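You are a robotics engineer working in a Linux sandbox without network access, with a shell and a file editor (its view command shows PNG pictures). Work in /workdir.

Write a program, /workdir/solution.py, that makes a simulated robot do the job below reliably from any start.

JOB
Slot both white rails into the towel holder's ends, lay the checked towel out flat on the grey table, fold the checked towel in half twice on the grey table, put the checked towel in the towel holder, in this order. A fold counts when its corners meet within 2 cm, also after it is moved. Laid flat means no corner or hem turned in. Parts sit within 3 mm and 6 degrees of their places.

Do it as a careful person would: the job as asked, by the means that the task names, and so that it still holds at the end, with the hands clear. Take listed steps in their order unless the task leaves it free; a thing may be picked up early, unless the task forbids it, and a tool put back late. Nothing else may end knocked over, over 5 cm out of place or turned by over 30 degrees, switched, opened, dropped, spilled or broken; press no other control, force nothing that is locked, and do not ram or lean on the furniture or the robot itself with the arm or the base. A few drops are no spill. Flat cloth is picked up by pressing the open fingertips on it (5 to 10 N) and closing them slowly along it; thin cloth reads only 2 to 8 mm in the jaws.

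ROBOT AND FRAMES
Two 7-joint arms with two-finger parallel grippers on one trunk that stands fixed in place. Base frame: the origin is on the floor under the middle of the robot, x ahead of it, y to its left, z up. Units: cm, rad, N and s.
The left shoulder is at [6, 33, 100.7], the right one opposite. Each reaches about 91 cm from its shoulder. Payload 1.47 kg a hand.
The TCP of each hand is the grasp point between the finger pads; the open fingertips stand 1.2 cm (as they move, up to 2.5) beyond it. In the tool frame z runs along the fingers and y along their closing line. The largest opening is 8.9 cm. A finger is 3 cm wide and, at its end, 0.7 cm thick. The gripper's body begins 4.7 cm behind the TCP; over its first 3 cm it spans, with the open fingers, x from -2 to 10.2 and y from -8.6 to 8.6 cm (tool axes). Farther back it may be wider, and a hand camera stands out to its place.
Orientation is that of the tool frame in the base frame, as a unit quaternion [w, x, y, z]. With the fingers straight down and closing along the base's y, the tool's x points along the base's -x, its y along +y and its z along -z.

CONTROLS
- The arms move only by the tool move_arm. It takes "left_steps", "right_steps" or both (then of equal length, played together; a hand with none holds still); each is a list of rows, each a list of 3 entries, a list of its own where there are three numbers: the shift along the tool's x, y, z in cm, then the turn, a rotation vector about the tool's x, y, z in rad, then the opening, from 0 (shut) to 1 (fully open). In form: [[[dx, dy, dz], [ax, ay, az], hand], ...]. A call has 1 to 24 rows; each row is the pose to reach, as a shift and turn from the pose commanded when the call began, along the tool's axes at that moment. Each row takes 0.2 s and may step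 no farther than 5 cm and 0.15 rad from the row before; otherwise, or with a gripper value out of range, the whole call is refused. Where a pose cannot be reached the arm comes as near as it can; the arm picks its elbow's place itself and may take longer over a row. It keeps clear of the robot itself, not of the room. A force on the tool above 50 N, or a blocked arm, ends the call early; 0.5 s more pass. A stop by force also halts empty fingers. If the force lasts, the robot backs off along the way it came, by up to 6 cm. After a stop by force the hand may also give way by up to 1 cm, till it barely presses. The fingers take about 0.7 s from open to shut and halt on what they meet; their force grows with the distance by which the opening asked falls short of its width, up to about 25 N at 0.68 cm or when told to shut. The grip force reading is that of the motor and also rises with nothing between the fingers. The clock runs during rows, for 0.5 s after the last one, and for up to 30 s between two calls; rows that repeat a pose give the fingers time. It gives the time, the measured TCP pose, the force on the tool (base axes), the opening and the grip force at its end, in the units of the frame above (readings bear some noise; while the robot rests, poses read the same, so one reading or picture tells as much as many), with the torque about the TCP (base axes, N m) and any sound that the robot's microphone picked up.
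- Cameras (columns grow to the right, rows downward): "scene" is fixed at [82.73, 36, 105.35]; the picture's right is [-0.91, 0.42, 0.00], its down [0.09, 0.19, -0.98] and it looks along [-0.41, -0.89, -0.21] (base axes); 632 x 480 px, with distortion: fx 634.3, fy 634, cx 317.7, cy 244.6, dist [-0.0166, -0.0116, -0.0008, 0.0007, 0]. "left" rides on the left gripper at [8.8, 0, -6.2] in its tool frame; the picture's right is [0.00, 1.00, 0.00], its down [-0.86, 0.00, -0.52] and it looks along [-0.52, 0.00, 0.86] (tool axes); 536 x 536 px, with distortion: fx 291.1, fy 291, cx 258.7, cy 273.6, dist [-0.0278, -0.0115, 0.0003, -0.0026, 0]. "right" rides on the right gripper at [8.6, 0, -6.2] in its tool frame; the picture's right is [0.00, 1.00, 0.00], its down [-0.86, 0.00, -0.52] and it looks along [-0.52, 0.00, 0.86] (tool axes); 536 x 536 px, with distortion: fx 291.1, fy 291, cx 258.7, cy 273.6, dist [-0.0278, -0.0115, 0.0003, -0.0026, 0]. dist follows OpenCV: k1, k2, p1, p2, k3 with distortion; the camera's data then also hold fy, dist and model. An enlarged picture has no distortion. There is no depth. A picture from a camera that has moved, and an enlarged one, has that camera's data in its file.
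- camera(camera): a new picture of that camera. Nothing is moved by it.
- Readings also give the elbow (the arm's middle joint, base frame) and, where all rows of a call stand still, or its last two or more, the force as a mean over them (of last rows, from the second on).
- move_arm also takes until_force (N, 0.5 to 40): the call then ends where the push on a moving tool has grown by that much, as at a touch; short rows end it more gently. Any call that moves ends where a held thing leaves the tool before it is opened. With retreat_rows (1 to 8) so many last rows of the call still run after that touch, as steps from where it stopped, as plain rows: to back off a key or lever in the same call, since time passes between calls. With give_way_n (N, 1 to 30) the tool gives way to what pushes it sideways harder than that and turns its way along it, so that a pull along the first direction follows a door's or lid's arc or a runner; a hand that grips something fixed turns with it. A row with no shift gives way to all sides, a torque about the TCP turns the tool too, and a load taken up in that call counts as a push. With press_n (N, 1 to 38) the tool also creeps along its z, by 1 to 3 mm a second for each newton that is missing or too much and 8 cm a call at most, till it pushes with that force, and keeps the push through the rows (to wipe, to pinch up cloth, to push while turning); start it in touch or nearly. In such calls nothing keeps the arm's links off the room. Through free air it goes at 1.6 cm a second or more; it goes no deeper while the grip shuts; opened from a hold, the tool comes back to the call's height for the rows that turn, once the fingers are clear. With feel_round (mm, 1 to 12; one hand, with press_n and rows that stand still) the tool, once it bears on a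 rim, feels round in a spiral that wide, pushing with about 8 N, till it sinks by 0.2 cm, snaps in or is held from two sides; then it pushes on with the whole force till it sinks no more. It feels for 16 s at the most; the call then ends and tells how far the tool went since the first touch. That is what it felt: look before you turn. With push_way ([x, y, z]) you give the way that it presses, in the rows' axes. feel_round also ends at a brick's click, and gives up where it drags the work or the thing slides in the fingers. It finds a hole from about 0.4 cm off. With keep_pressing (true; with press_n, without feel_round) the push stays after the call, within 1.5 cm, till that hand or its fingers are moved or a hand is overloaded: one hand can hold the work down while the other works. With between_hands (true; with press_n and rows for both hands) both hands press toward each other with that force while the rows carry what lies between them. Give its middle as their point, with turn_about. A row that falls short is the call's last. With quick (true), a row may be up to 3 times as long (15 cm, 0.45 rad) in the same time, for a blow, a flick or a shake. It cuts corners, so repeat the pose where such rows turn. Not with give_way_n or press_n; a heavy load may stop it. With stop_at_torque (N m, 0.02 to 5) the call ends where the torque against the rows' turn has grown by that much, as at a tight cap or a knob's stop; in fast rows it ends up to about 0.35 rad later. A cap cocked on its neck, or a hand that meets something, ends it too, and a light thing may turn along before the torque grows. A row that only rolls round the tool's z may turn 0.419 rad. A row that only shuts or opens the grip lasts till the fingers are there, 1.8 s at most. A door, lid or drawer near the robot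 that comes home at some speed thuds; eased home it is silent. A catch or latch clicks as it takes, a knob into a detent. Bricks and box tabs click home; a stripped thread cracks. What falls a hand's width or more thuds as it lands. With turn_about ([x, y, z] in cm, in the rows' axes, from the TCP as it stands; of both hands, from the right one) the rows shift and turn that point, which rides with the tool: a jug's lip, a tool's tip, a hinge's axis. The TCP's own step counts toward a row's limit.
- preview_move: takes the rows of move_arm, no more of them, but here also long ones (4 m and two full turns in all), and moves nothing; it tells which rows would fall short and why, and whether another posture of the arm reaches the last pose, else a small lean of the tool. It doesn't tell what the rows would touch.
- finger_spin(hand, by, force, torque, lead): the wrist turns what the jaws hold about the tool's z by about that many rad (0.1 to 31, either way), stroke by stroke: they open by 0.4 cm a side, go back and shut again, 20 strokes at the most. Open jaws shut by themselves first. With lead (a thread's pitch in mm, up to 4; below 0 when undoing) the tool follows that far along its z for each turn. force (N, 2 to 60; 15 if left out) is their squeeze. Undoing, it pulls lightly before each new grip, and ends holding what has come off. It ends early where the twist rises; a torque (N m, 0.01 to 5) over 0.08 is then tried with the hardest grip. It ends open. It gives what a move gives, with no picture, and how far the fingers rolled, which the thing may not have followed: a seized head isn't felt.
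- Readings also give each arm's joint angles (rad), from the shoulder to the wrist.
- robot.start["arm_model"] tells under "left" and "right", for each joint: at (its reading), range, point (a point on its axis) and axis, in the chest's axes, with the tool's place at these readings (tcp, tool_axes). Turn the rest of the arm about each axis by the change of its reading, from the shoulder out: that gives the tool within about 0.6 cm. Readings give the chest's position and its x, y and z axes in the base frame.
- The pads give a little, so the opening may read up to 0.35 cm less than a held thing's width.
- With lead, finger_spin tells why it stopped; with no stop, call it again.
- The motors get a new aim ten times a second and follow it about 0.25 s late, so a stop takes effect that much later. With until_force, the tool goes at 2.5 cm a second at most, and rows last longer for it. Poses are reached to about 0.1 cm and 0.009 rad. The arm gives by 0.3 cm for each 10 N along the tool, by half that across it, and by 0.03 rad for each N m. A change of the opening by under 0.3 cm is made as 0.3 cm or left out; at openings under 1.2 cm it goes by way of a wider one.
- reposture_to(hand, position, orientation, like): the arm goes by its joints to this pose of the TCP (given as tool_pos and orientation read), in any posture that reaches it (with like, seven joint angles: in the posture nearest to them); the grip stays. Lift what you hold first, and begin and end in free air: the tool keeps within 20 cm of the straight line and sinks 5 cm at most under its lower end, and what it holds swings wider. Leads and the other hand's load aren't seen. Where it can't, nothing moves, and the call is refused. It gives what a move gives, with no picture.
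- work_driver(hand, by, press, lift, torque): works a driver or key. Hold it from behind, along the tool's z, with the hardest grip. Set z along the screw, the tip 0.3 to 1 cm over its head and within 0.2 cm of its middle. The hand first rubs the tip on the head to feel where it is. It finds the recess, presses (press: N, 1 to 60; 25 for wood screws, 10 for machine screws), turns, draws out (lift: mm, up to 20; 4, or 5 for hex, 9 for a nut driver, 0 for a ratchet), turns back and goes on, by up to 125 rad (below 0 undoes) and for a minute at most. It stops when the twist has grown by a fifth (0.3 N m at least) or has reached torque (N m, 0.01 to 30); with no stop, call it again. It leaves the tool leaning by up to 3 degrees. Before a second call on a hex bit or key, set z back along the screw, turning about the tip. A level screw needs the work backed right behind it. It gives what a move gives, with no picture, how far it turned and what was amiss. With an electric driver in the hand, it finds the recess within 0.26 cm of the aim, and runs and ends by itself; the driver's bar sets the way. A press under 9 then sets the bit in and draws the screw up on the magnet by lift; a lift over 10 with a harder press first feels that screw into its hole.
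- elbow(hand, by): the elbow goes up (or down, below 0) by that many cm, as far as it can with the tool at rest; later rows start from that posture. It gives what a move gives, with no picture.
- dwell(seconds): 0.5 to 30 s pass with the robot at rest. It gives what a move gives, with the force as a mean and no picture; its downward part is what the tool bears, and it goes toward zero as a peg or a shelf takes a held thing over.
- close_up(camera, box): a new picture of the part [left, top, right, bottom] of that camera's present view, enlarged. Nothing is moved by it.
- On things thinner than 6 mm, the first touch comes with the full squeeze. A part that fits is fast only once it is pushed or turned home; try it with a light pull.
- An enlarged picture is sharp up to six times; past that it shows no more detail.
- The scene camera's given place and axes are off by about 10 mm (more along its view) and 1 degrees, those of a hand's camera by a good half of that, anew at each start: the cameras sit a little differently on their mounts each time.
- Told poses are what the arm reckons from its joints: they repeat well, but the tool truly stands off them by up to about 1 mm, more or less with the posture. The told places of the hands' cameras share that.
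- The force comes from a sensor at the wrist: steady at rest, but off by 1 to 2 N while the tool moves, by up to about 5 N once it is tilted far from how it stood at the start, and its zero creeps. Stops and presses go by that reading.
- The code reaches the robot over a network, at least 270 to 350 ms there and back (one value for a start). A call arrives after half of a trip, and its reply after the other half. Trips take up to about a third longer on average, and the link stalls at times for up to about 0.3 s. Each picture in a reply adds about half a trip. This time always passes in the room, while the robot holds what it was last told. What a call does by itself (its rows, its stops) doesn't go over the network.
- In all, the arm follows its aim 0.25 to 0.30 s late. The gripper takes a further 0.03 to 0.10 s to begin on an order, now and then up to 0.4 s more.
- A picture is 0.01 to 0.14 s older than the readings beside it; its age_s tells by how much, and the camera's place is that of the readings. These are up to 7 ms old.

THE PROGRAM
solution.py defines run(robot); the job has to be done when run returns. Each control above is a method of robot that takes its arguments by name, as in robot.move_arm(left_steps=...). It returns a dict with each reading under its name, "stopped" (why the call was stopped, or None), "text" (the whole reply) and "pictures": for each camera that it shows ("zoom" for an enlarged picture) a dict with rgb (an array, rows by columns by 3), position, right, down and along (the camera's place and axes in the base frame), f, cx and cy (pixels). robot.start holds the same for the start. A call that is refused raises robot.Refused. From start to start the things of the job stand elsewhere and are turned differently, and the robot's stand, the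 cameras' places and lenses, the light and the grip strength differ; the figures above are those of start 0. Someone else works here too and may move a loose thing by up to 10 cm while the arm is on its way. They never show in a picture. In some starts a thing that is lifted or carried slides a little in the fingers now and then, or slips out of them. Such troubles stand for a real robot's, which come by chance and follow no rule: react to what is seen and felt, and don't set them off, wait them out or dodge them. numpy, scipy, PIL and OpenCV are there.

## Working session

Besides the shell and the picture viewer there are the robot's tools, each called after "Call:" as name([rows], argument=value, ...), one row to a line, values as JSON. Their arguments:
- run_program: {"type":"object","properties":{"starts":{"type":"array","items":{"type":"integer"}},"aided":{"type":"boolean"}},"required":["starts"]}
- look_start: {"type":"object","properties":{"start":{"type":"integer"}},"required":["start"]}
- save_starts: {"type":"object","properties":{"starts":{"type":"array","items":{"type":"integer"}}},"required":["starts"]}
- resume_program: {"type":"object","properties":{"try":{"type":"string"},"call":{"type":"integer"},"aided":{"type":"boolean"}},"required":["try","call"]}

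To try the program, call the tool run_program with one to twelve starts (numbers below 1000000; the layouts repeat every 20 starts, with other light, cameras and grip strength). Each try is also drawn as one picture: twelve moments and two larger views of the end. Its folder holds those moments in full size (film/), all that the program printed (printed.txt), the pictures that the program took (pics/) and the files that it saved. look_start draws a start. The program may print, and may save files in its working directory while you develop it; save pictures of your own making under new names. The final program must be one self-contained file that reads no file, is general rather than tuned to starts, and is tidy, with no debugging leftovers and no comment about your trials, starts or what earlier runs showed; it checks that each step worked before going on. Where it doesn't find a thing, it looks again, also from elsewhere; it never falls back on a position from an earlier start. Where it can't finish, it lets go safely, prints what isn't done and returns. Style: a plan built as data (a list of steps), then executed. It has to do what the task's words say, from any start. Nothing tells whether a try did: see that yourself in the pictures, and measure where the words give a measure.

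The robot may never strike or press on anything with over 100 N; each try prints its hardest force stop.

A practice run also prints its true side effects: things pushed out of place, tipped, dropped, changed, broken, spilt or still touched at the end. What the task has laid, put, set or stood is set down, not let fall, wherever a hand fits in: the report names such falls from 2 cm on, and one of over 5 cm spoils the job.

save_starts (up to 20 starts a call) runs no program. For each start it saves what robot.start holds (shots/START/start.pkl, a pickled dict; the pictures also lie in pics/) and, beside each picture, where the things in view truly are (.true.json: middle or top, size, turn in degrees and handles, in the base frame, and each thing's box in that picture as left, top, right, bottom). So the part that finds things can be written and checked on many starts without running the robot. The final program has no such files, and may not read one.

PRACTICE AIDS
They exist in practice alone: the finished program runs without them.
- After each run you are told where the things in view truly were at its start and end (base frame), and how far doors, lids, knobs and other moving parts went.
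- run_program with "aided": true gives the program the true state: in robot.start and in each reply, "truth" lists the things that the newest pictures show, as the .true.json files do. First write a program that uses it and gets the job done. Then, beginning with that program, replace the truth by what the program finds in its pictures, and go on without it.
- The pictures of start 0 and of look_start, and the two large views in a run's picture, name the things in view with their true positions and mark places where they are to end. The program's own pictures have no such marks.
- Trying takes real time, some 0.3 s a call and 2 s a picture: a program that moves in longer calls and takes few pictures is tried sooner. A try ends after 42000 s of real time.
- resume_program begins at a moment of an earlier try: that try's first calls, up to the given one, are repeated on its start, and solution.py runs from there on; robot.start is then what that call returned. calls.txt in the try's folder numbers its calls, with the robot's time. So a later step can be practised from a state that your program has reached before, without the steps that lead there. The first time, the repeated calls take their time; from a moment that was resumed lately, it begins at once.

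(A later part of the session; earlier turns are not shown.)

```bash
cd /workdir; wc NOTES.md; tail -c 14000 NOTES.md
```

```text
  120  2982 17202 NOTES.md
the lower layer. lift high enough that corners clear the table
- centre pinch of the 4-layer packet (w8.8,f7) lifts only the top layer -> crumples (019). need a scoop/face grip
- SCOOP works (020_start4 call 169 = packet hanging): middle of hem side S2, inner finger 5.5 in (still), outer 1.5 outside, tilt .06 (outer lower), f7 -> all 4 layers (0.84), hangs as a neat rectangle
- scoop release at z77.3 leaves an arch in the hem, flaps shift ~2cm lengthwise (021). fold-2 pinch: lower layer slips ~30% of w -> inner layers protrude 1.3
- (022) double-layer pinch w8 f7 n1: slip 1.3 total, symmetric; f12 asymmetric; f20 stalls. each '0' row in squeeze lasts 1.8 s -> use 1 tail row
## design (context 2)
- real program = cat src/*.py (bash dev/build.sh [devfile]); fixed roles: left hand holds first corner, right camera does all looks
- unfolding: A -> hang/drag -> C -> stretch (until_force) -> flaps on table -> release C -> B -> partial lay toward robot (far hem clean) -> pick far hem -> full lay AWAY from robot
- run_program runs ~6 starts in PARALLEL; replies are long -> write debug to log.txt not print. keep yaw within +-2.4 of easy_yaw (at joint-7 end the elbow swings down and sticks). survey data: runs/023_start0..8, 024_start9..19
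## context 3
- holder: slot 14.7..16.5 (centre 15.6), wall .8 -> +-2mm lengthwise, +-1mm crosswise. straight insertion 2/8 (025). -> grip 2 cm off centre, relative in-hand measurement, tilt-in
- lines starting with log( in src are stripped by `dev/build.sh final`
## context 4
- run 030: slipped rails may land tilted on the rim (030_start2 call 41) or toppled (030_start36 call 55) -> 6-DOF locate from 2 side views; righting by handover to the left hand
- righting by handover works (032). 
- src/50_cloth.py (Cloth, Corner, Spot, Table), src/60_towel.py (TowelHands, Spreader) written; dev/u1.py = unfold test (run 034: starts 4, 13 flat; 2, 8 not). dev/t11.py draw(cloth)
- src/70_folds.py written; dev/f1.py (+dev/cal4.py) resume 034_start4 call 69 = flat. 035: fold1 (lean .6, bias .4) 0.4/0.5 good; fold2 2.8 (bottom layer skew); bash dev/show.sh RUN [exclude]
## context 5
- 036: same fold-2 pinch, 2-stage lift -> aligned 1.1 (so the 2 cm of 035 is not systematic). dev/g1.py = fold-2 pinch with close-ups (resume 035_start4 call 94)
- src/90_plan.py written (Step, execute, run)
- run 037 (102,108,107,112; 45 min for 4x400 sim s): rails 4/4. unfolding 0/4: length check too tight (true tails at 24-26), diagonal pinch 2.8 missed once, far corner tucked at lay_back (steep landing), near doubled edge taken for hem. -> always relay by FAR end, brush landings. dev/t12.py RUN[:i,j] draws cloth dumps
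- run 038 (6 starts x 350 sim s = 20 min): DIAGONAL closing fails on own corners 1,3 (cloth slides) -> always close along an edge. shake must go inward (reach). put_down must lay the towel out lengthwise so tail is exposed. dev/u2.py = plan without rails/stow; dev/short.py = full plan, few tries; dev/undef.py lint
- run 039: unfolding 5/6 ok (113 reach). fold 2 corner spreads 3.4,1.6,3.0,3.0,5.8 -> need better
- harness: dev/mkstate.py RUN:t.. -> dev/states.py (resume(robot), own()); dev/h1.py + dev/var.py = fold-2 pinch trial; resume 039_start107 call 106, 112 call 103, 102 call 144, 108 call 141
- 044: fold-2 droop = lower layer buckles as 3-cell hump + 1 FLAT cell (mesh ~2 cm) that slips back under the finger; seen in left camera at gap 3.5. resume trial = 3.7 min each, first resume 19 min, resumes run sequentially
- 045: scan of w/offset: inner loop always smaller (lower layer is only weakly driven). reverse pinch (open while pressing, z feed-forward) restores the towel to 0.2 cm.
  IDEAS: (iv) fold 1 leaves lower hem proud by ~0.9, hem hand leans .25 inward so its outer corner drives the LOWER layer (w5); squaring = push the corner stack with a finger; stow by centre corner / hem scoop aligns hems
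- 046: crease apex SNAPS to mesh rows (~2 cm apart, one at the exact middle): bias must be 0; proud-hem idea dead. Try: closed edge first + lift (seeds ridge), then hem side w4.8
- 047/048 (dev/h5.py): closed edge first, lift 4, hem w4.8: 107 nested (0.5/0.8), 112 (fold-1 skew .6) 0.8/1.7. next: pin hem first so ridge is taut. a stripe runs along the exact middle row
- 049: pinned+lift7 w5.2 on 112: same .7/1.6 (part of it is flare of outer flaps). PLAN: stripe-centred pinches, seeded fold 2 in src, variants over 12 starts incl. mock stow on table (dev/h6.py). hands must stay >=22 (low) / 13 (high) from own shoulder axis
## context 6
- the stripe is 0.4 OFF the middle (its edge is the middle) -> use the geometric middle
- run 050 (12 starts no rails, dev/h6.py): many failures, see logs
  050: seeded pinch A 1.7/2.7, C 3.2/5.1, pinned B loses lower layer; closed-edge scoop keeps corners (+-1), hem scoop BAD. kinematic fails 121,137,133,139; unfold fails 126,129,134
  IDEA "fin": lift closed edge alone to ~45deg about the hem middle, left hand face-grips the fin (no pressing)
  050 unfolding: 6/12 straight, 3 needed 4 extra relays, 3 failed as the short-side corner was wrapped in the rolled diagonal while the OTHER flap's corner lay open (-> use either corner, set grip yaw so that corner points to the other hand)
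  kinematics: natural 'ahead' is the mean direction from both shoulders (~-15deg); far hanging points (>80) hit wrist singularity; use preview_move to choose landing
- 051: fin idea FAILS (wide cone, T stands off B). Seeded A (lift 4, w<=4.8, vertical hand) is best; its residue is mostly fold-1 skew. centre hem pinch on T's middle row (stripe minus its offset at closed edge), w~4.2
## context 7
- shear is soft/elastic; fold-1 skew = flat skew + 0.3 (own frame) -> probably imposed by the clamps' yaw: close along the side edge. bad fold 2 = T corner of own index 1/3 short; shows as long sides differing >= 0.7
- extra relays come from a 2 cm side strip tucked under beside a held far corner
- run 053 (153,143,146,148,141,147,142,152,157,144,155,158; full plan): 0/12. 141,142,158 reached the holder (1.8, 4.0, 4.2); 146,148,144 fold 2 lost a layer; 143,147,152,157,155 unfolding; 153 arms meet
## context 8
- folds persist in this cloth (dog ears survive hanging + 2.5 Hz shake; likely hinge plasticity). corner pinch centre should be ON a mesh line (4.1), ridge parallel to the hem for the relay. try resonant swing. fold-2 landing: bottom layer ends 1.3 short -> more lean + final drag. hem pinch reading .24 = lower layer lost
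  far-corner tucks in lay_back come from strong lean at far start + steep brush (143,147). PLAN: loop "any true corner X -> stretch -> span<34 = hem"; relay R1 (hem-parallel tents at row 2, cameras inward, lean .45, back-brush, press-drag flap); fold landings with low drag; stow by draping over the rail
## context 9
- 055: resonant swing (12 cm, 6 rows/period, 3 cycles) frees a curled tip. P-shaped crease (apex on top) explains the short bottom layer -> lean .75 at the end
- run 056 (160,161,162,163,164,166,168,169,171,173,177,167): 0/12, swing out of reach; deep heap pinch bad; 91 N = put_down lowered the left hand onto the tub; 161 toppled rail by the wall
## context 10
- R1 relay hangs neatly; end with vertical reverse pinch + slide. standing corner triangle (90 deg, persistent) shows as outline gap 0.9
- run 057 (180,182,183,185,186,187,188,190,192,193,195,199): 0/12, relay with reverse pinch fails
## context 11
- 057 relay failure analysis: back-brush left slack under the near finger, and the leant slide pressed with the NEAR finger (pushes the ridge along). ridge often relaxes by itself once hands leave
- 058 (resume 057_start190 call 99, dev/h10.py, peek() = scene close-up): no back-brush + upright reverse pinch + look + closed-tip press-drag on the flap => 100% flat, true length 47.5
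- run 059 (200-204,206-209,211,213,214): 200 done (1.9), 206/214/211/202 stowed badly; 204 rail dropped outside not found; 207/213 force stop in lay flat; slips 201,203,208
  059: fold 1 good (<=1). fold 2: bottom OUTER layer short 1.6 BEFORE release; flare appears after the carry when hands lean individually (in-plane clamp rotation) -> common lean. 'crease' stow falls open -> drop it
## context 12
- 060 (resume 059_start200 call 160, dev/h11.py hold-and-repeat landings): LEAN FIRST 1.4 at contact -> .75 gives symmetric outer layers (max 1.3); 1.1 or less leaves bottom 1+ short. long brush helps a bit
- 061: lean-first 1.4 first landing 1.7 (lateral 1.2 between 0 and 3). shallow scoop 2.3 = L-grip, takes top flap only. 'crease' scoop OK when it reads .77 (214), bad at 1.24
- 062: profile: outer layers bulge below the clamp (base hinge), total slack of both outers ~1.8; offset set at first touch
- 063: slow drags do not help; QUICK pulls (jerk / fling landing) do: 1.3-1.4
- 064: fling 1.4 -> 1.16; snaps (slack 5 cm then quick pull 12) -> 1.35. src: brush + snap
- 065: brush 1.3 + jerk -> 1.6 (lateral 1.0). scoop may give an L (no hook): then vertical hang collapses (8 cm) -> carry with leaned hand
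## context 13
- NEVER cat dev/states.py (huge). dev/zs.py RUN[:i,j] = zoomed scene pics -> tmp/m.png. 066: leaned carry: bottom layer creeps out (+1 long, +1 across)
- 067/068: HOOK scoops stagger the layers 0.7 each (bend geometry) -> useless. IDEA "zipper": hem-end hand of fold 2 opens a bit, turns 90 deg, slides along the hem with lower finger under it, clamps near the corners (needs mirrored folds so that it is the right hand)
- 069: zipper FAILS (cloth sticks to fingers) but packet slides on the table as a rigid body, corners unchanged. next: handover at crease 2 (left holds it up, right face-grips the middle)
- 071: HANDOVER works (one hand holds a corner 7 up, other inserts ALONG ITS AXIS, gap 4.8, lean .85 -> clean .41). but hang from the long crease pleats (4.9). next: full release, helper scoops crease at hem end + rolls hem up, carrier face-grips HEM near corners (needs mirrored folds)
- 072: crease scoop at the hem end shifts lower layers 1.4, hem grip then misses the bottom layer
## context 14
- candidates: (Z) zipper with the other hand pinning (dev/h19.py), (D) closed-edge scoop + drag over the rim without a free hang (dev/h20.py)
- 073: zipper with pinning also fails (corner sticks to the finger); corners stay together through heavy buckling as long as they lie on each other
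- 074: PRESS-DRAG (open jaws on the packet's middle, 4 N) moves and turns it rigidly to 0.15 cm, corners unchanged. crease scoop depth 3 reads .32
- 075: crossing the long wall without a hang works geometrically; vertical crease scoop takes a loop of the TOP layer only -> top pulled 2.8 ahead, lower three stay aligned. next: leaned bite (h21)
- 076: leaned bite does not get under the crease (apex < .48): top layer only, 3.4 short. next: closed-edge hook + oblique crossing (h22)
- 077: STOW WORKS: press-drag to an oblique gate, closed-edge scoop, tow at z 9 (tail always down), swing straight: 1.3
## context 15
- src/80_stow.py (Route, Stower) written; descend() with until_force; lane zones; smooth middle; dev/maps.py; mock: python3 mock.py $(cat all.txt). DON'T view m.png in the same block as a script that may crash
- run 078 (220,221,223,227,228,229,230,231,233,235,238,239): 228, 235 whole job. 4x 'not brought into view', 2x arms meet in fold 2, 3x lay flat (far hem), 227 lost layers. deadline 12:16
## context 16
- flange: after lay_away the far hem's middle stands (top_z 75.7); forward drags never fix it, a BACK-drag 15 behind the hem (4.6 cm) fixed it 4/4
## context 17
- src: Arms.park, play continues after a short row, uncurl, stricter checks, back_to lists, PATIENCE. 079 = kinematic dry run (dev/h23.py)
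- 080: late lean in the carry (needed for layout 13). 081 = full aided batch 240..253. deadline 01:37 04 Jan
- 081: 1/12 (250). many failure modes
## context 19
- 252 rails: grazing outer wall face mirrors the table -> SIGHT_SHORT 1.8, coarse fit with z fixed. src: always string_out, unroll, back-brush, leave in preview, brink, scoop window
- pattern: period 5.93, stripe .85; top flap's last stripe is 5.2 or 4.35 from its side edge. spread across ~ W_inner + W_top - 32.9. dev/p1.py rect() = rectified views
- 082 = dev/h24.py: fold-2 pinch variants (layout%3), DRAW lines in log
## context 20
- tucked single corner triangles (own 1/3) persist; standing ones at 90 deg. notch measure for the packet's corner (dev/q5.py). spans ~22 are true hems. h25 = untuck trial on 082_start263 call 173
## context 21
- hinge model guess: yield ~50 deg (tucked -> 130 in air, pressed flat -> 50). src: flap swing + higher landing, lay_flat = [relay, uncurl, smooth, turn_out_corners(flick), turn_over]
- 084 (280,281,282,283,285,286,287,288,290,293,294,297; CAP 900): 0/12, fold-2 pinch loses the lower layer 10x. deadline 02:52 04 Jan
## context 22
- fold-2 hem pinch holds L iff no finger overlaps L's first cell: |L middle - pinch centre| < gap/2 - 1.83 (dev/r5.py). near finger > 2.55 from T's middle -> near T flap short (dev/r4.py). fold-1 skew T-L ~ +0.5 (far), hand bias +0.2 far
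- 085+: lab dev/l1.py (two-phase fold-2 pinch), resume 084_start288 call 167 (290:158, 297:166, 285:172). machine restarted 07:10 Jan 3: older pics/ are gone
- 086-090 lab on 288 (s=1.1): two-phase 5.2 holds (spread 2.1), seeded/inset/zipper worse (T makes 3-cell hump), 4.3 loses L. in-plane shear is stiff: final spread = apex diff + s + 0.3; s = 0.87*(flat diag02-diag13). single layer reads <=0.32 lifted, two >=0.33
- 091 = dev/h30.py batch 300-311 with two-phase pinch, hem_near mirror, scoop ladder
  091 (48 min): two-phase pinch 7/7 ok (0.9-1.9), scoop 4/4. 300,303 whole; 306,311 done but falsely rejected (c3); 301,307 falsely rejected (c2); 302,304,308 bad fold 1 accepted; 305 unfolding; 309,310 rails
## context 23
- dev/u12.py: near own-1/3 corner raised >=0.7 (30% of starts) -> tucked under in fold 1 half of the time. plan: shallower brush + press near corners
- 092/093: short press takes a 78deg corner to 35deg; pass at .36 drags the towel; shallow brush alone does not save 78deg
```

```bash
cd /workdir; for s in 312 315 319 321 323 314 316 317; do echo "=== $s"; grep -n "route\|slid\|scoop\|stow force\|TRUTH\|at gate\|in holder" runs/094_start$s/log.txt | awk '/route/{f=1} f' | head -26 | cut -c1-260; done
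```

```text
=== 312
181:route [ 48.18 -33.49] 10.43 0.85 [73.81 -7.04] 2.25
182:at gate? [0.63, 18.6] 0.45
183:slid [71.99 -9.98 74.42] [-1.8  0.7  5.1] [ 0. -0.]
186:   TRUTH [[-0.2, 0.3, 1.2], [-0.4, 0.5, 0.1], [0.6, 0.1, 0.2], [0.2, -0.9, 0.4]] [86.45 -0.8 ] 0.27 76.1 pairs [1.5 1.1 1.1 1.1 1.3 1.6]
187:at gate? [0.07, 0.13] 0.01
189:scooping [ 69.76 -14.01  74.37] 1.19 [-3.  -3.   6.2] [0.11 0.19]
190:shot scooping right 629.1 [ 69.76 -14.01  74.37] 1.19
191:scoop [ 69.84 -13.77  74.51] 0.63
192:shot scoop right 630.9 [ 69.84 -13.77  74.51] 0.63
195:   TRUTH [[-0.6, -1.0, 1.2], [-0.2, 1.6, 0.1], [0.8, 1.4, 0.2], [-0.2, -2.0, 0.5]] [84.65 -3.75] 0.25 84.7 pairs [1.2 1.  2.9 3.5 3.  3.6]
197:   TRUTH [[-0.8, -4.3, 0.5], [0.3, 4.8, 0.1], [1.3, 4.7, 0.1], [-0.7, -5.2, 0.4]] [ 72.62 -24.6 ] 0.24 85.6 pairs [ 0.9  1.   9.2 10.1  9.3 10.1]
199:stow force [-0.2  2.2  8.4]
200:   TRUTH [[2.2, -2.2, 2.2], [-1.7, 3.1, 4.0], [-2.6, 1.7, 3.3], [2.1, -2.7, 1.8]] [ 60.1  -35.12] 0.25 79.6 pairs [0.6 1.8 6.8 6.6 6.3 7.3]
204:   TRUTH [[2.1, -2.2, 2.2], [-1.6, 3.2, 4.3], [-2.6, 1.8, 3.6], [2.0, -2.7, 1.7]] [ 60.07 -35.07] 0.27 79.6 pairs [0.7 1.9 6.9 6.7 6.3 7.4]
209:   TRUTH [[2.1, -2.2, 2.2], [-1.6, 3.2, 4.3], [-2.6, 1.8, 3.6], [2.0, -2.7, 1.7]] [ 60.07 -35.07] 0.27 79.6 pairs [0.7 1.9 6.9 6.7 6.3 7.4]
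231:   TRUTH [[6.0, 16.0, 1.9], [4.4, 11.8, 27.4], [-2.4, -2.4, 0.1], [-8.0, -25.3, 0.6]] [55.9  13.02] 0.3 103.4 pairs [43.6 31.5 25.9 23.6 20.3 47.4]
240:   TRUTH [[1.6, 13.2, 14.3], [-0.1, 27.0, 35.2], [-1.0, -13.4, 14.3], [-0.4, -26.8, 33.7]] [62.52  3.35] 0.17 112.3 pairs [44.4 45.4 25.1 23.6 26.6 53.7]
242:   TRUTH [[1.0, 13.2, 10.3], [0.9, 27.0, 31.3], [-2.2, -13.4, 10.3], [0.5, -26.8, 29.8]] [37.45  3.25] 0.17 108.4 pairs [44.4 45.7 25.2 23.8 26.8 53.8]
245:   TRUTH [[-7.7, 11.0, 0.1], [4.5, 22.0, 10.9], [-7.1, -16.0, 0.1], [10.2, -17.0, 1.3]] [63.68  6.55] 0.35 88.2 pairs [33.2 41.3 19.7 17.4 27.  40.6]
255:   TRUTH [[-3.8, -12.0, 46.3], [-3.5, 12.8, 46.9], [9.0, 8.9, 7.9], [-1.7, -9.6, 5.0]] [77.75  0.03] 0.08 122.9 pairs [41.4 41.1 24.8 21.5 45.6 47.5]
259:   TRUTH [[-16.2, -10.5, 2.2], [-13.1, 12.7, 2.5], [15.5, 8.0, 0.1], [13.7, -10.3, 0.2]] [50.18 -1.22] 0.53 78.1 pairs [30.  29.1 23.4 18.4 36.8 35.4]
273:   TRUTH [[-2.2, -0.6, 0.9], [-4.8, -22.8, 1.6], [1.5, 12.1, 0.2], [5.5, 11.4, 26.3]] [54.1  12.73] 0.27 103.5 pairs [29.1 35.5 22.4 26.4 13.2 43.4]
282:   TRUTH [[3.8, -8.8, 15.6], [1.0, -28.0, 34.1], [-5.0, 9.8, 12.2], [0.2, 27.0, 35.3]] [60.4  3.4] 0.25 112.5 pairs [41.  44.1 26.8 29.3 20.9 55. ]
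284:   TRUTH [[3.5, -8.8, 11.5], [0.7, -27.9, 30.4], [-4.4, 9.9, 8.2], [0.1, 26.9, 31.1]] [36.67  3.43] 0.24 108.5 pairs [40.9 44.1 27.  28.9 20.6 54.8]
287:   TRUTH [[0.4, -10.3, 0.1], [8.5, -18.4, 0.8], [-14.3, 7.0, 0.1], [5.3, 21.7, 11.1]] [62.48  5.9 ] 0.45 88.5 pairs [34.2 34.1 11.5 26.9 22.7 41.5]
297:   TRUTH [[-1.2, 17.2, 6.3], [1.5, -15.4, 5.6], [-1.2, -16.7, 46.6], [0.8, 14.9, 46.1]] [74.95  3.3 ] 0.09 122.7 pairs [39.9 41.1 32.7 31.7 52.7 50.6]
=== 315
187:route [ 56.02 -51.74] 15.88 0.95 [ 76.87 -21.76] 2.91
188:at gate? [9.11, 26.45] 0.27
189:slid [ 75.83 -24.83  74.33] [-0.3  0.3  3.6] [0. 0.]
192:   TRUTH [[-0.1, 0.2, 0.6], [-0.5, 0.3, 0.1], [0.3, 0.1, 0.2], [0.5, -0.6, 0.5]] [ 88.45 -13.1 ] 0.27 75.8 pairs [1.  0.8 0.6 0.8 0.6 1.4]
193:at gate? [0.3, 0.07] 0.02
195:scooping [ 74.5  -29.47  74.25] 1.21 [-0.6 -2.5  5.8] [0.07 0.21]
196:shot scooping right 662.5 [ 74.5  -29.47  74.25] 1.21
197:scoop [ 74.69 -29.11  74.59] 0.48
198:shot scoop right 664.3 [ 74.69 -29.11  74.59] 0.48
201:   TRUTH [[-0.2, 0.0, 0.6], [-0.6, 0.4, 0.1], [0.3, 0.1, 0.2], [0.4, -0.6, 0.5]] [ 86.88 -17.73] 0.22 84.5 pairs [0.9 1.  0.8 0.8 0.6 1.5]
203:   TRUTH [[0.5, -1.3, 0.2], [-1.0, 1.8, 0.1], [-0.0, 1.3, 0.1], [0.6, -1.7, 0.1]] [ 77.53 -41.77] 0.22 85.4 pairs [0.4 1.1 3.4 3.1 2.6 3.8]
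205:stow force [1.8 0.1 9.4]
206:   TRUTH [[-0.6, -0.9, 1.5], [0.5, 1.8, 2.4], [0.7, 0.6, 2.3], [-0.6, -1.6, 1.3]] [ 71.2  -54.05] 0.25 78.3 pairs [0.7 1.1 3.  2.7 2.1 3.6]
210:   TRUTH [[-0.8, -0.9, 1.4], [0.7, 1.8, 1.8], [0.8, 0.6, 1.7], [-0.8, -1.5, 1.3]] [ 70.97 -54.25] 0.27 77.2 pairs [0.7 1.1 3.  2.7 2.2 3.7]
215:   TRUTH [[-0.8, -0.9, 1.4], [0.7, 1.8, 1.8], [0.8, 0.6, 1.7], [-0.8, -1.5, 1.3]] [ 70.97 -54.25] 0.27 77.2 pairs [0.7 1.1 3.  2.7 2.2 3.7]
235:   TRUTH [[1.5, 2.0, 19.4], [-1.4, 0.1, 14.8], [-1.1, -1.4, 12.2], [1.0, -0.6, 13.0]] [53.2  12.82] 0.1 104.0 pairs [6.9 3.  5.8 2.4 8.4 3.1]
252:   TRUTH [[4.7, 6.9, 27.1], [3.5, 7.4, 2.4], [-7.1, -15.3, 0.3], [-1.1, 1.0, 0.9]] [50.5  4.6] 0.17 104.8 pairs [27.5 25.1 24.7 17.4 36.7  8. ]
256:   TRUTH [[5.0, 7.0, 27.1], [3.8, 7.3, 2.3], [-8.1, -15.3, 0.6], [-0.9, 1.0, 0.9]] [50.15  4.5 ] 0.17 104.8 pairs [27.5 25.6 24.8 17.8 37.   8. ]
265:   TRUTH [[-0.6, 28.8, 35.7], [-0.9, -1.3, 33.3], [0.7, -22.9, 33.6], [0.8, -4.7, 15.2]] [ 57.1  -13.12] 0.18 114.0 pairs [39.3 21.7 30.2 25.9 51.8 18.5]
267:   TRUTH [[-0.4, 28.5, 31.7], [-1.1, -1.5, 29.1], [0.9, -22.2, 29.0], [0.8, -4.9, 11.0]] [ 64.85 -13.03] 0.18 110.0 pairs [39.3 20.8 30.1 25.  50.8 18.5]
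270:   TRUTH [[-1.8, 24.6, 9.8], [-4.1, 0.1, 1.1], [-1.6, -16.0, 0.1], [7.6, -8.6, 0.8]] [35.42 -9.75] 0.25 88.0 pairs [35.6 16.3 26.1 11.9 41.7 14.5]
287:   TRUTH [[-1.4, -3.5, 0.1], [-9.5, -17.9, 0.8], [6.4, 10.4, 0.1], [4.5, 11.1, 26.4]] [52.2   0.42] 0.31 103.5 pairs [30.7 32.5 16.5 26.4 15.9 41.1]
296:   TRUTH [[-0.3, -14.3, 19.2], [1.6, -24.0, 29.9], [-1.0, 12.0, 13.5], [-0.1, 26.4, 35.3]] [57.85 -9.65] 0.2 112.5 pairs [43.8 39.6 14.5 26.1 26.9 50.6]
298:   TRUTH [[-3.0, -14.5, 15.0], [1.6, -23.9, 26.0], [1.6, 12.0, 9.3], [-0.2, 26.4, 31.4]] [65.8 -9.7] 0.21 108.6 pairs [44.2 39.6 15.2 26.4 27.5 50.6]
301:   TRUTH [[-2.3, -15.6, 0.1], [-2.0, -17.1, 0.3], [10.2, 10.8, 0.1], [-5.9, 21.9, 9.4]] [40.5 -6.4] 0.38 86.5 pairs [38.8 30.5  1.5 21.7 29.2 40.2]
311:   TRUTH [[0.6, 14.0, 5.2], [-2.3, -12.7, 3.5], [1.7, -13.6, 47.6], [0.1, 12.2, 46.7]] [72.42 -9.52] 0.12 123.4 pairs [41.5 44.3 26.9 25.9 50.6 49.9]
=== 319
181:route [ 46.7  -40.29] 140.81 -0.75 [34.5  -5.35] 1.69
182:at gate? [0.44, -21.09] -0.27
183:slid [35.16 -8.74 74.3 ] [ 1.2 -0.5  3.9] [0. 0.]
186:   TRUTH [[-0.1, 0.0, 0.6], [-0.8, 0.1, 0.1], [0.4, 0.4, 0.1], [0.6, -0.5, 0.4]] [41.33  7.3 ] 0.27 75.9 pairs [0.9 1.2 0.9 1.  0.8 1.6]
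187:at gate? [0.09, -0.21] -0.01
189:scooping [ 35.75 -13.12  74.31] 1.32 [ 0.  -3.8  6.8] [-0.03  0.22]
190:shot scooping right 632.3 [ 35.75 -13.12  74.31] 1.32
191:scoop [ 35.85 -12.76  74.65] 0.24
192:shot scoop right 634.8 [ 35.85 -12.76  74.65] 0.24
194:   TRUTH [[0.2, -0.7, 0.7], [-0.9, 0.3, 0.1], [0.2, 0.6, 0.1], [0.5, -0.2, 0.4]] [41.55  8.6 ] 0.26 76.6 pairs [0.6 1.2 1.7 0.9 1.4 1.5]
195:scooping [ 35.37 -10.72  74.3 ] 1.36 [ 0.8 -3.6  6.1] [-0.02  0.22]
196:shot scooping right 656.3 [ 35.37 -10.72  74.3 ] 1.36
197:scoop [ 35.35 -10.59  74.23] 0.99
198:shot scoop right 658.6 [ 35.35 -10.59  74.23] 0.99
201:   TRUTH [[0.8, -2.0, 0.7], [-1.1, 0.9, 0.1], [0.1, 1.0, 0.1], [0.2, 0.1, 0.4]] [44.4  0.5] 0.17 87.0 pairs [2.2 1.2 3.5 1.  3.1 1.6]
203:   TRUTH [[1.4, -1.7, 1.8], [-1.5, 1.4, 1.3], [-0.1, 0.5, 2.5], [0.2, -0.0, 2.5]] [ 47.4  -27.65] 0.16 87.3 pairs [2.2 2.1 4.3 0.6 2.8 2.5]
205:stow force [ 0.3 -1.1  2.4]
206:   TRUTH [[2.3, -1.3, 2.6], [-2.0, 0.1, 1.3], [-0.3, 0.9, 1.6], [0.1, 0.5, 1.7]] [ 45.72 -26.45] 0.23 80.7 pairs [3.  1.9 4.7 0.6 3.5 2.2]
210:   TRUTH [[2.1, -1.2, 2.3], [-2.0, 0.0, 1.3], [-0.3, 0.8, 1.5], [0.1, 0.4, 1.6]] [ 45.27 -26.1 ] 0.26 77.4 pairs [2.7 1.9 4.4 0.6 3.2 2.2]
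211:in holder [0.24, -1.04] -0.16
=== 321
396:route [ 41.87 -55.45] -11.83 0.75 [ 76.71 -42.96] 1.69
397:at gate? [-5.08, 33.53] 1.03
398:slid [ 73.79 -44.65  74.29] [-1.6  0.4  5.1] [-0.  0.]
401:   TRUTH [[0.1, -0.7, 1.0], [-0.1, -0.1, 0.9], [-0.1, 0.7, 0.1], [0.1, 0.1, 1.1]] [ 91.  -43.5] 0.27 75.4 pairs [0.8 1.1 0.6 1.2 1.7 0.3]
402:at gate? [-0.1, 0.12] 0.02
404:scooping [ 69.78 -47.35  74.32] 1.31 [-3.3 -2.3  7.1] [0.19 0.11]
405:shot scooping right 1680.0 [ 69.78 -47.35  74.32] 1.31
406:scoop [ 69.92 -47.2   74.31] 0.92
407:shot scoop right 1681.8 [ 69.92 -47.2   74.31] 0.92
410:   TRUTH [[0.1, -0.6, 1.0], [-0.1, -0.0, 0.9], [-0.1, 0.7, 0.1], [0.0, 0.1, 1.1]] [ 84.67 -46.35] 0.19 85.4 pairs [0.7 1.1 0.6 1.2 1.6 0.2]
412:   TRUTH [[-0.6, -0.6, 7.7], [0.4, -0.2, 7.1], [2.2, 0.4, 7.7], [-2.1, 0.3, 7.5]] [ 53.78 -60.12] 0.16 85.7 pairs [1.8 2.  1.2 4.3 3.  2.6]
414:stow force [-1.4  1.8  9. ]
415:   TRUTH [[2.0, -2.8, 2.3], [2.0, -2.5, 2.0], [2.7, -1.9, 1.1], [-6.8, 7.1, 1.3]] [ 50.18 -62.22] 0.23 78.6 pairs [13.3  1.3  0.4 13.1  1.7 13. ]
419:   TRUTH [[2.0, -2.8, 2.3], [2.0, -2.5, 2.0], [2.8, -1.9, 1.0], [-6.9, 7.1, 1.3]] [ 50.25 -62.22] 0.26 77.2 pairs [13.3  1.4  0.4 13.2  1.7 13.1]
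420:in holder [0.08, 0.34] 0.08
=== 323
212:route [ 49.08 -45.25] 101.66 0.0 [ 42.41 -12.93] 0.0
213:at gate? [1.42, -12.21] -0.3
214:slid [ 43.24 -16.29  74.25] [0.9 0.3 3.7] [-0. -0.]
217:   TRUTH [[-0.1, 0.1, 0.5], [-0.7, -0.0, 0.1], [0.1, 0.2, 0.2], [0.7, -0.2, 0.3]] [48.4  -0.07] 0.27 75.6 pairs [0.9 0.8 0.7 0.7 0.4 1.4]
218:at gate? [0.04, -0.31] -0.01
220:scooping [ 44.4  -20.8   74.22] 1.2 [-0.2 -3.2  5.6] [-0.04  0.21]
221:shot scooping right 698.9 [ 44.4  -20.8   74.22] 1.2
222:scoop [ 44.37 -20.67  74.17] 0.76
223:shot scoop right 700.5 [ 44.37 -20.67  74.17] 0.76
226:   TRUTH [[-0.0, 0.1, 0.5], [-0.8, -0.0, 0.1], [0.2, 0.2, 0.2], [0.7, -0.3, 0.3]] [50.05 -5.9 ] 0.2 85.2 pairs [0.8 0.9 0.8 0.7 0.4 1.4]
228:   TRUTH [[0.5, -0.7, 1.3], [-1.4, 1.4, 1.0], [0.4, -0.3, 0.9], [0.7, -0.4, 0.9]] [ 55.05 -31.9 ] 0.21 85.4 pairs [0.5 2.5 2.8 0.3 0.6 2.8]
230:stow force [-0.4 -0.8  0.4]
231:   TRUTH [[0.4, -0.7, 1.3], [-1.4, 1.4, 1.0], [0.4, -0.3, 0.9], [0.7, -0.4, 0.9]] [ 55.03 -31.8 ] 0.25 78.3 pairs [0.6 2.5 2.8 0.3 0.6 2.8]
235:   TRUTH [[0.4, -0.7, 1.3], [-1.4, 1.4, 1.0], [0.4, -0.3, 0.9], [0.7, -0.4, 0.9]] [ 55.03 -31.8 ] 0.27 77.4 pairs [0.6 2.5 2.8 0.3 0.6 2.8]
236:in holder [1.19, -0.01] -0.03
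=== 314
206:route [ 48.86 -38.64] 69.12 0.0 [60.62 -7.8 ] 0.0
207:at gate? [9.16, 6.0] 0.28
208:slid [ 59.32 -11.01  74.29] [0.6 1.1 3.8] [0.01 0.  ]
211:   TRUTH [[-0.1, 0.3, 0.7], [-0.6, 0.5, 0.1], [0.5, -0.0, 0.1], [0.3, -0.6, 0.4]] [72.12  0.55] 0.27 76.0 pairs [1.  1.2 0.8 0.7 0.9 1.5]
212:at gate? [0.09, 0.15] 0.0
214:scooping [ 57.73 -15.49  74.25] 1.22 [-1.  -3.3  6.1] [0.08 0.21]
215:shot scooping right 774.2 [ 57.73 -15.49  74.25] 1.22
216:scoop [ 57.79 -15.31  74.18] 0.7
217:shot scoop right 780.6 [ 57.79 -15.31  74.18] 0.7
220:   TRUTH [[-0.2, 0.2, 0.6], [-0.6, 0.5, 0.1], [0.5, -0.0, 0.1], [0.3, -0.7, 0.4]] [70.1  -5.05] 0.2 86.1 pairs [1.  1.2 0.7 0.7 0.9 1.5]
222:   TRUTH [[-0.4, 0.1, 1.4], [-0.4, 0.6, 0.9], [0.6, -0.4, 1.0], [0.3, -0.4, 1.2]] [ 60.92 -29.93] 0.21 86.3 pairs [0.9 1.4 0.7 0.4 1.2 1.3]
224:stow force [0.5 0.  0.5]
225:   TRUTH [[-0.4, 0.1, 1.4], [-0.4, 0.6, 0.9], [0.6, -0.4, 1.0], [0.3, -0.4, 1.2]] [ 60.92 -29.93] 0.25 79.0 pairs [0.9 1.4 0.7 0.4 1.2 1.3]
229:   TRUTH [[-0.4, 0.1, 1.4], [-0.4, 0.7, 0.9], [0.6, -0.4, 1.0], [0.3, -0.4, 1.2]] [ 60.92 -29.9 ] 0.27 77.2 pairs [0.9 1.5 0.8 0.4 1.2 1.3]
230:in holder [0.69, -0.04] 0.01
=== 316
177:route [ 44.48 -53.28] 2.96 0.45 [ 78.29 -39.42] 0.63
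178:at gate? [-2.3, 43.57] 0.94
179:slid [ 75.22 -41.11  74.32] [-0.3  0.2  3.5] [0. 0.]
182:   TRUTH [[-0.2, 0.2, 1.0], [-0.2, 0.5, 0.1], [0.6, -0.2, 0.3], [-0.2, -0.6, 0.5]] [ 92.3  -40.92] 0.27 75.8 pairs [0.9 1.1 0.9 0.9 1.1 1.2]
183:at gate? [-0.13, 0.1] 0.01
185:scooping [ 71.26 -43.43  74.33] 1.36 [-2.6 -1.8  7.1] [0.2  0.11]
186:shot scooping right 604.5 [ 71.26 -43.43  74.33] 1.36
187:scoop [ 71.43 -43.38  74.46] 0.89
188:shot scoop right 606.9 [ 71.43 -43.38  74.46] 0.89
191:   TRUTH [[-0.2, 0.2, 1.0], [-0.1, 0.5, 0.1], [0.6, -0.1, 0.3], [-0.2, -0.6, 0.5]] [ 85.92 -44.4 ] 0.2 86.3 pairs [0.9 0.9 1.  1.  1.1 1.2]
193:   TRUTH [[-0.4, 0.4, 5.3], [0.1, 0.6, 4.5], [0.1, -0.4, 4.7], [0.0, -0.6, 4.8]] [ 59.55 -57.9 ] 0.19 87.0 pairs [1.2 1.  1.  0.2 1.1 1.2]
195:stow force [ 0.5 -1.6  8.9]
196:   TRUTH [[-0.2, 0.4, 2.1], [0.5, 0.5, 1.4], [0.1, -0.4, 1.5], [-0.4, -0.5, 1.5]] [ 56.5 -60.3] 0.24 80.0 pairs [1.1 1.  1.  0.5 1.  1.3]
200:   TRUTH [[-0.2, 0.4, 2.1], [0.5, 0.6, 1.4], [0.1, -0.4, 1.5], [-0.4, -0.5, 1.5]] [ 56.1  -60.38] 0.26 76.4 pairs [1.1 1.1 1.  0.5 1.  1.4]
201:in holder [-0.48, 0.15] 0.03
=== 317
195:route [ 52.04 -41.16] 0.51 1.15 [ 76.12 -15.19] 4.25
196:at gate? [-1.47, 22.3] 0.4
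197:slid [ 74.72 -18.46  74.27] [-1.9 -1.   5.8] [0. 0.]
200:   TRUTH [[-0.2, 0.2, 0.9], [-0.5, 0.3, 0.1], [0.2, 0.1, 0.3], [0.3, -0.6, 0.3]] [88.25 -7.7 ] 0.27 75.8 pairs [1.1 0.8 0.9 0.7 0.7 1.2]
201:at gate? [-0.1, -0.08] 0.01
203:scooping [ 73.18 -22.93  74.28] 1.2 [-2.4 -4.   6.5] [0.09 0.2 ]
204:shot scooping right 627.5 [ 73.18 -22.93  74.28] 1.2
205:scoop [ 73.22 -22.69  74.23] 0.71
206:shot scoop right 633.9 [ 73.22 -22.69  74.23] 0.71
209:   TRUTH [[-0.1, 0.1, 1.0], [-0.4, 0.3, 0.1], [0.2, 0.1, 0.3], [0.3, -0.6, 0.3]] [ 85.9  -14.12] 0.19 86.4 pairs [1.1 0.7 1.  0.7 0.8 1.2]
211:   TRUTH [[0.1, 0.2, 0.5], [-0.6, 0.4, 0.1], [0.1, 0.1, 0.2], [0.3, -0.6, 0.3]] [ 76.57 -35.17] 0.2 87.0 pairs [0.8 0.8 0.8 0.7 0.3 1.4]
213:stow force [-0.1 -0.5  0.4]
214:   TRUTH [[0.1, 0.4, 1.9], [0.2, 0.4, 0.9], [-0.1, -0.3, 0.9], [-0.2, -0.6, 1.0]] [ 65.2  -48.33] 0.24 79.1 pairs [1.4 0.8 1.  0.3 1.2 1.1]
218:   TRUTH [[0.2, 0.4, 1.9], [0.2, 0.4, 0.9], [-0.1, -0.3, 0.9], [-0.2, -0.6, 1.0]] [ 65.22 -48.33] 0.27 76.6 pairs [1.4 0.8 1.  0.3 1.3 1.1]
219:in holder [0.8, 0.24] 0.05
```

```bash
cd /workdir; cat dev/log.py; cat dev/h9.py; ls runs/094_start315 | head -80; ls runs/094_start315/pics | tail -50
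```

```text
import pickle
LOG = open('log.txt', 'w')
np.set_printoptions(precision=2, suppress=True, linewidth=250, legacy='1.25')
def _r(a): return round(a, 2) if isinstance(a, float) else [_r(b) for b in a] if isinstance(a, (list, tuple)) else a
def log(*a):
    if a and a[0] is not None: print(*map(_r, a), file=LOG, flush=True)
_N = [0]
_KINDS = (View, Body, Spot, Table, Chart, Corner)
def _plain(o):
    if isinstance(o, (list, tuple)): return [_plain(b) for b in o]
    if isinstance(o, _KINDS): return dict({k: _plain(v) for k, v in o.__dict__.items()}, _class=type(o).__name__)
    return o
def _unplain(o):
    if isinstance(o, list): return [_unplain(b) for b in o]
    if isinstance(o, dict) and '_class' in o:
        x = object.__new__(globals()[o['_class']]); x.__dict__.update({k: _unplain(v) for k, v in o.items() if k != '_class'}); return x
    return o
def dump(name, o):
    _N[0] += 1; pickle.dump(_plain(o), open(f'dump_{_N[0]:02d}_{name}.pkl', 'wb'))
_ARMS = []
_STATE = ['mount', 'holder', 'held', 'filled', 'table', 'lane', 'where', 'hems', 'hem_near', 'strung_out', 'trail', 'landing', 'packet', 'crease', 'half', 'flap', 'turns', 'way']
def keep(*things): _ARMS[:] = things
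def begin(step):
    t = _ARMS[0].readings['t']
    log('STEP', step.name, t)
    pickle.dump([{k: _plain(v) for k, v in x.__dict__.items() if k in _STATE} for x in _ARMS[1:]], open(f'state_{t:06.1f}.pkl', 'wb'))
def restore(state):
    for x, d in zip(_ARMS[1:], state): x.__dict__.update({k: _unplain(v) for k, v in d.items()})
def truth(cam='right'):
    r = _ARMS[0].call('camera', camera=cam) if cam == 'scene' else _ARMS[0].readings
    t = [t for t in r.get('truth', []) if t['name'] == 'checked towel']
    if t:
        C = np.array(t[0]['own_corners'])
        log('   TRUTH', (C - [*C.mean(0)[:2], 74]).round(1).tolist(), C.mean(0)[:2], t[0]['lies_open'], t[0]['top_z'], 'pairs', np.array([np.linalg.norm(C[i] - C[j]) for i, j in ((0, 3), (1, 2), (0, 1), (3, 2), (0, 2), (1, 3))]).round(1))
        return C
_SCENE = []
def peek(point, w=60, tag=''):
    arms = _ARMS[0]
    if not _SCENE: _SCENE.append(View(arms.call('camera', camera='scene')['pictures']['scene'], np.zeros(6)))
    u, v = _SCENE[0].project(np.asarray(point, float)[None])[0]
    u, v = np.clip(u, w, 631 - w), np.clip(v, w * .75, 479 - w * .75)
    r = arms.call('close_up', camera='scene', box=[int(u - w), int(v - w * .75), int(u + w), int(v + w * .75)])
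    log('peek', tag, r.get('t', arms.readings['t']))
def shot(hand, tag=''):
    _ARMS[0].call('close_up', camera=hand, box=[149, 197, 369, 417]); log('shot', tag, hand, _ARMS[0].readings['t'], _ARMS[0].fingertips(hand), _ARMS[0].width(hand))
_begin = begin
def begin(step):
    if _ARMS[0].readings['t'] > CAP and ('a corner' in step.name or 'rail' in step.name or 'flat' in step.name): raise SystemError('time')
    _begin(step)
CAP = 1150
def run(robot):
    arms = Arms(robot)
    try: print([s.name for s in execute(make_plan(arms), arms)])
    except SystemError: print('time cap')
calls.txt
dump_01_examine.pkl
dump_02_examine.pkl
dump_03_cloth.pkl
dump_04_cloth.pkl
dump_05_cloth.pkl
dump_06_cloth.pkl
dump_07_cloth.pkl
dump_08_cloth.pkl
dump_09_cloth.pkl
dump_10_cloth.pkl
dump_11_cloth.pkl
dump_12_cloth.pkl
dump_13_cloth.pkl
dump_14_packet.pkl
dump_15_cloth.pkl
dump_16_packet.pkl
dump_17_cloth.pkl
dump_18_packet.pkl
dump_19_cloth.pkl
dump_20_packet.pkl
dump_21_cloth.pkl
dump_22_packet.pkl
dump_23_cloth.pkl
dump_24_cloth.pkl
dump_25_cloth.pkl
dump_26_cloth.pkl
dump_27_cloth.pkl
dump_28_cloth.pkl
dump_29_cloth.pkl
dump_30_cloth.pkl
dump_31_cloth.pkl
dump_32_cloth.pkl
dump_33_cloth.pkl
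dump_34_cloth.pkl
dump_35_cloth.pkl
film
film.png
log.txt
pics
printed.txt
solution.py
state_0000.0.pkl
state_0006.7.pkl
state_0026.9.pkl
state_0034.2.pkl
state_0078.2.pkl
state_0121.4.pkl
state_0129.4.pkl
state_0158.2.pkl
state_0219.8.pkl
state_0282.0.pkl
state_0305.9.pkl
state_0442.3.pkl
state_0484.5.pkl
state_0503.9.pkl
state_0538.6.pkl
state_0546.7.pkl
state_0584.6.pkl
state_0618.8.pkl
state_0622.7.pkl
state_0629.3.pkl
state_0650.2.pkl
state_0664.3.pkl
state_0683.3.pkl
state_0690.6.pkl
state_0699.5.pkl
state_0809.9.pkl
state_0872.4.pkl
state_0937.2.pkl
state_0999.3.pkl
state_1051.2.pkl
state_1083.3.pkl
state_1119.3.pkl
state_1185.7.pkl
281_zoom.json
281_zoom.png
283_zoom.json
283_zoom.png
285_scene.json
285_scene.png
287_scene.json
287_scene.png
289_scene.json
289_scene.png
293_right.json
293_right.png
297_right.json
297_right.png
301_right.json
301_right.png
321_right.json
321_right.png
331_right.json
331_right.png
343_right.json
343_right.png
358_right.json
358_right.png
369_right.json
369_right.png
381_right.json
381_right.png
389_right.json
389_right.png
398_scene.json
398_scene.png
402_scene.json
402_scene.png
408_right.json
408_right.png
417_right.json
417_right.png
419_right.json
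419_right.png
432_right.json
432_right.png
440_scene.json
440_scene.png
444_scene.json
444_scene.png
450_right.json
450_right.png
460_scene.json
460_scene.png
```

```bash
cd /workdir; f=""; for s in 312 315 319 321 323 314 316 317; do z=$(ls runs/094_start$s/pics/*_zoom.png); echo $s $z | sed 's#runs/094_start[0-9]*/pics/##g'; done
```

```text
312 226_zoom.png 229_zoom.png 234_zoom.png 238_zoom.png 270_zoom.png 272_zoom.png 573_zoom.png 576_zoom.png 581_zoom.png 584_zoom.png 615_zoom.png 617_zoom.png
315 237_zoom.png 240_zoom.png 245_zoom.png 249_zoom.png 281_zoom.png 283_zoom.png
319 228_zoom.png 231_zoom.png 236_zoom.png 240_zoom.png 271_zoom.png 273_zoom.png 282_zoom.png 284_zoom.png
321 569_zoom.png 572_zoom.png 577_zoom.png 580_zoom.png 611_zoom.png 613_zoom.png
323 276_zoom.png 279_zoom.png 284_zoom.png 287_zoom.png 319_zoom.png 321_zoom.png
314 265_zoom.png 268_zoom.png 273_zoom.png 276_zoom.png 309_zoom.png 311_zoom.png
316 217_zoom.png 220_zoom.png 225_zoom.png 229_zoom.png 262_zoom.png 265_zoom.png
317 233_zoom.png 236_zoom.png 241_zoom.png 245_zoom.png 276_zoom.png 278_zoom.png
```

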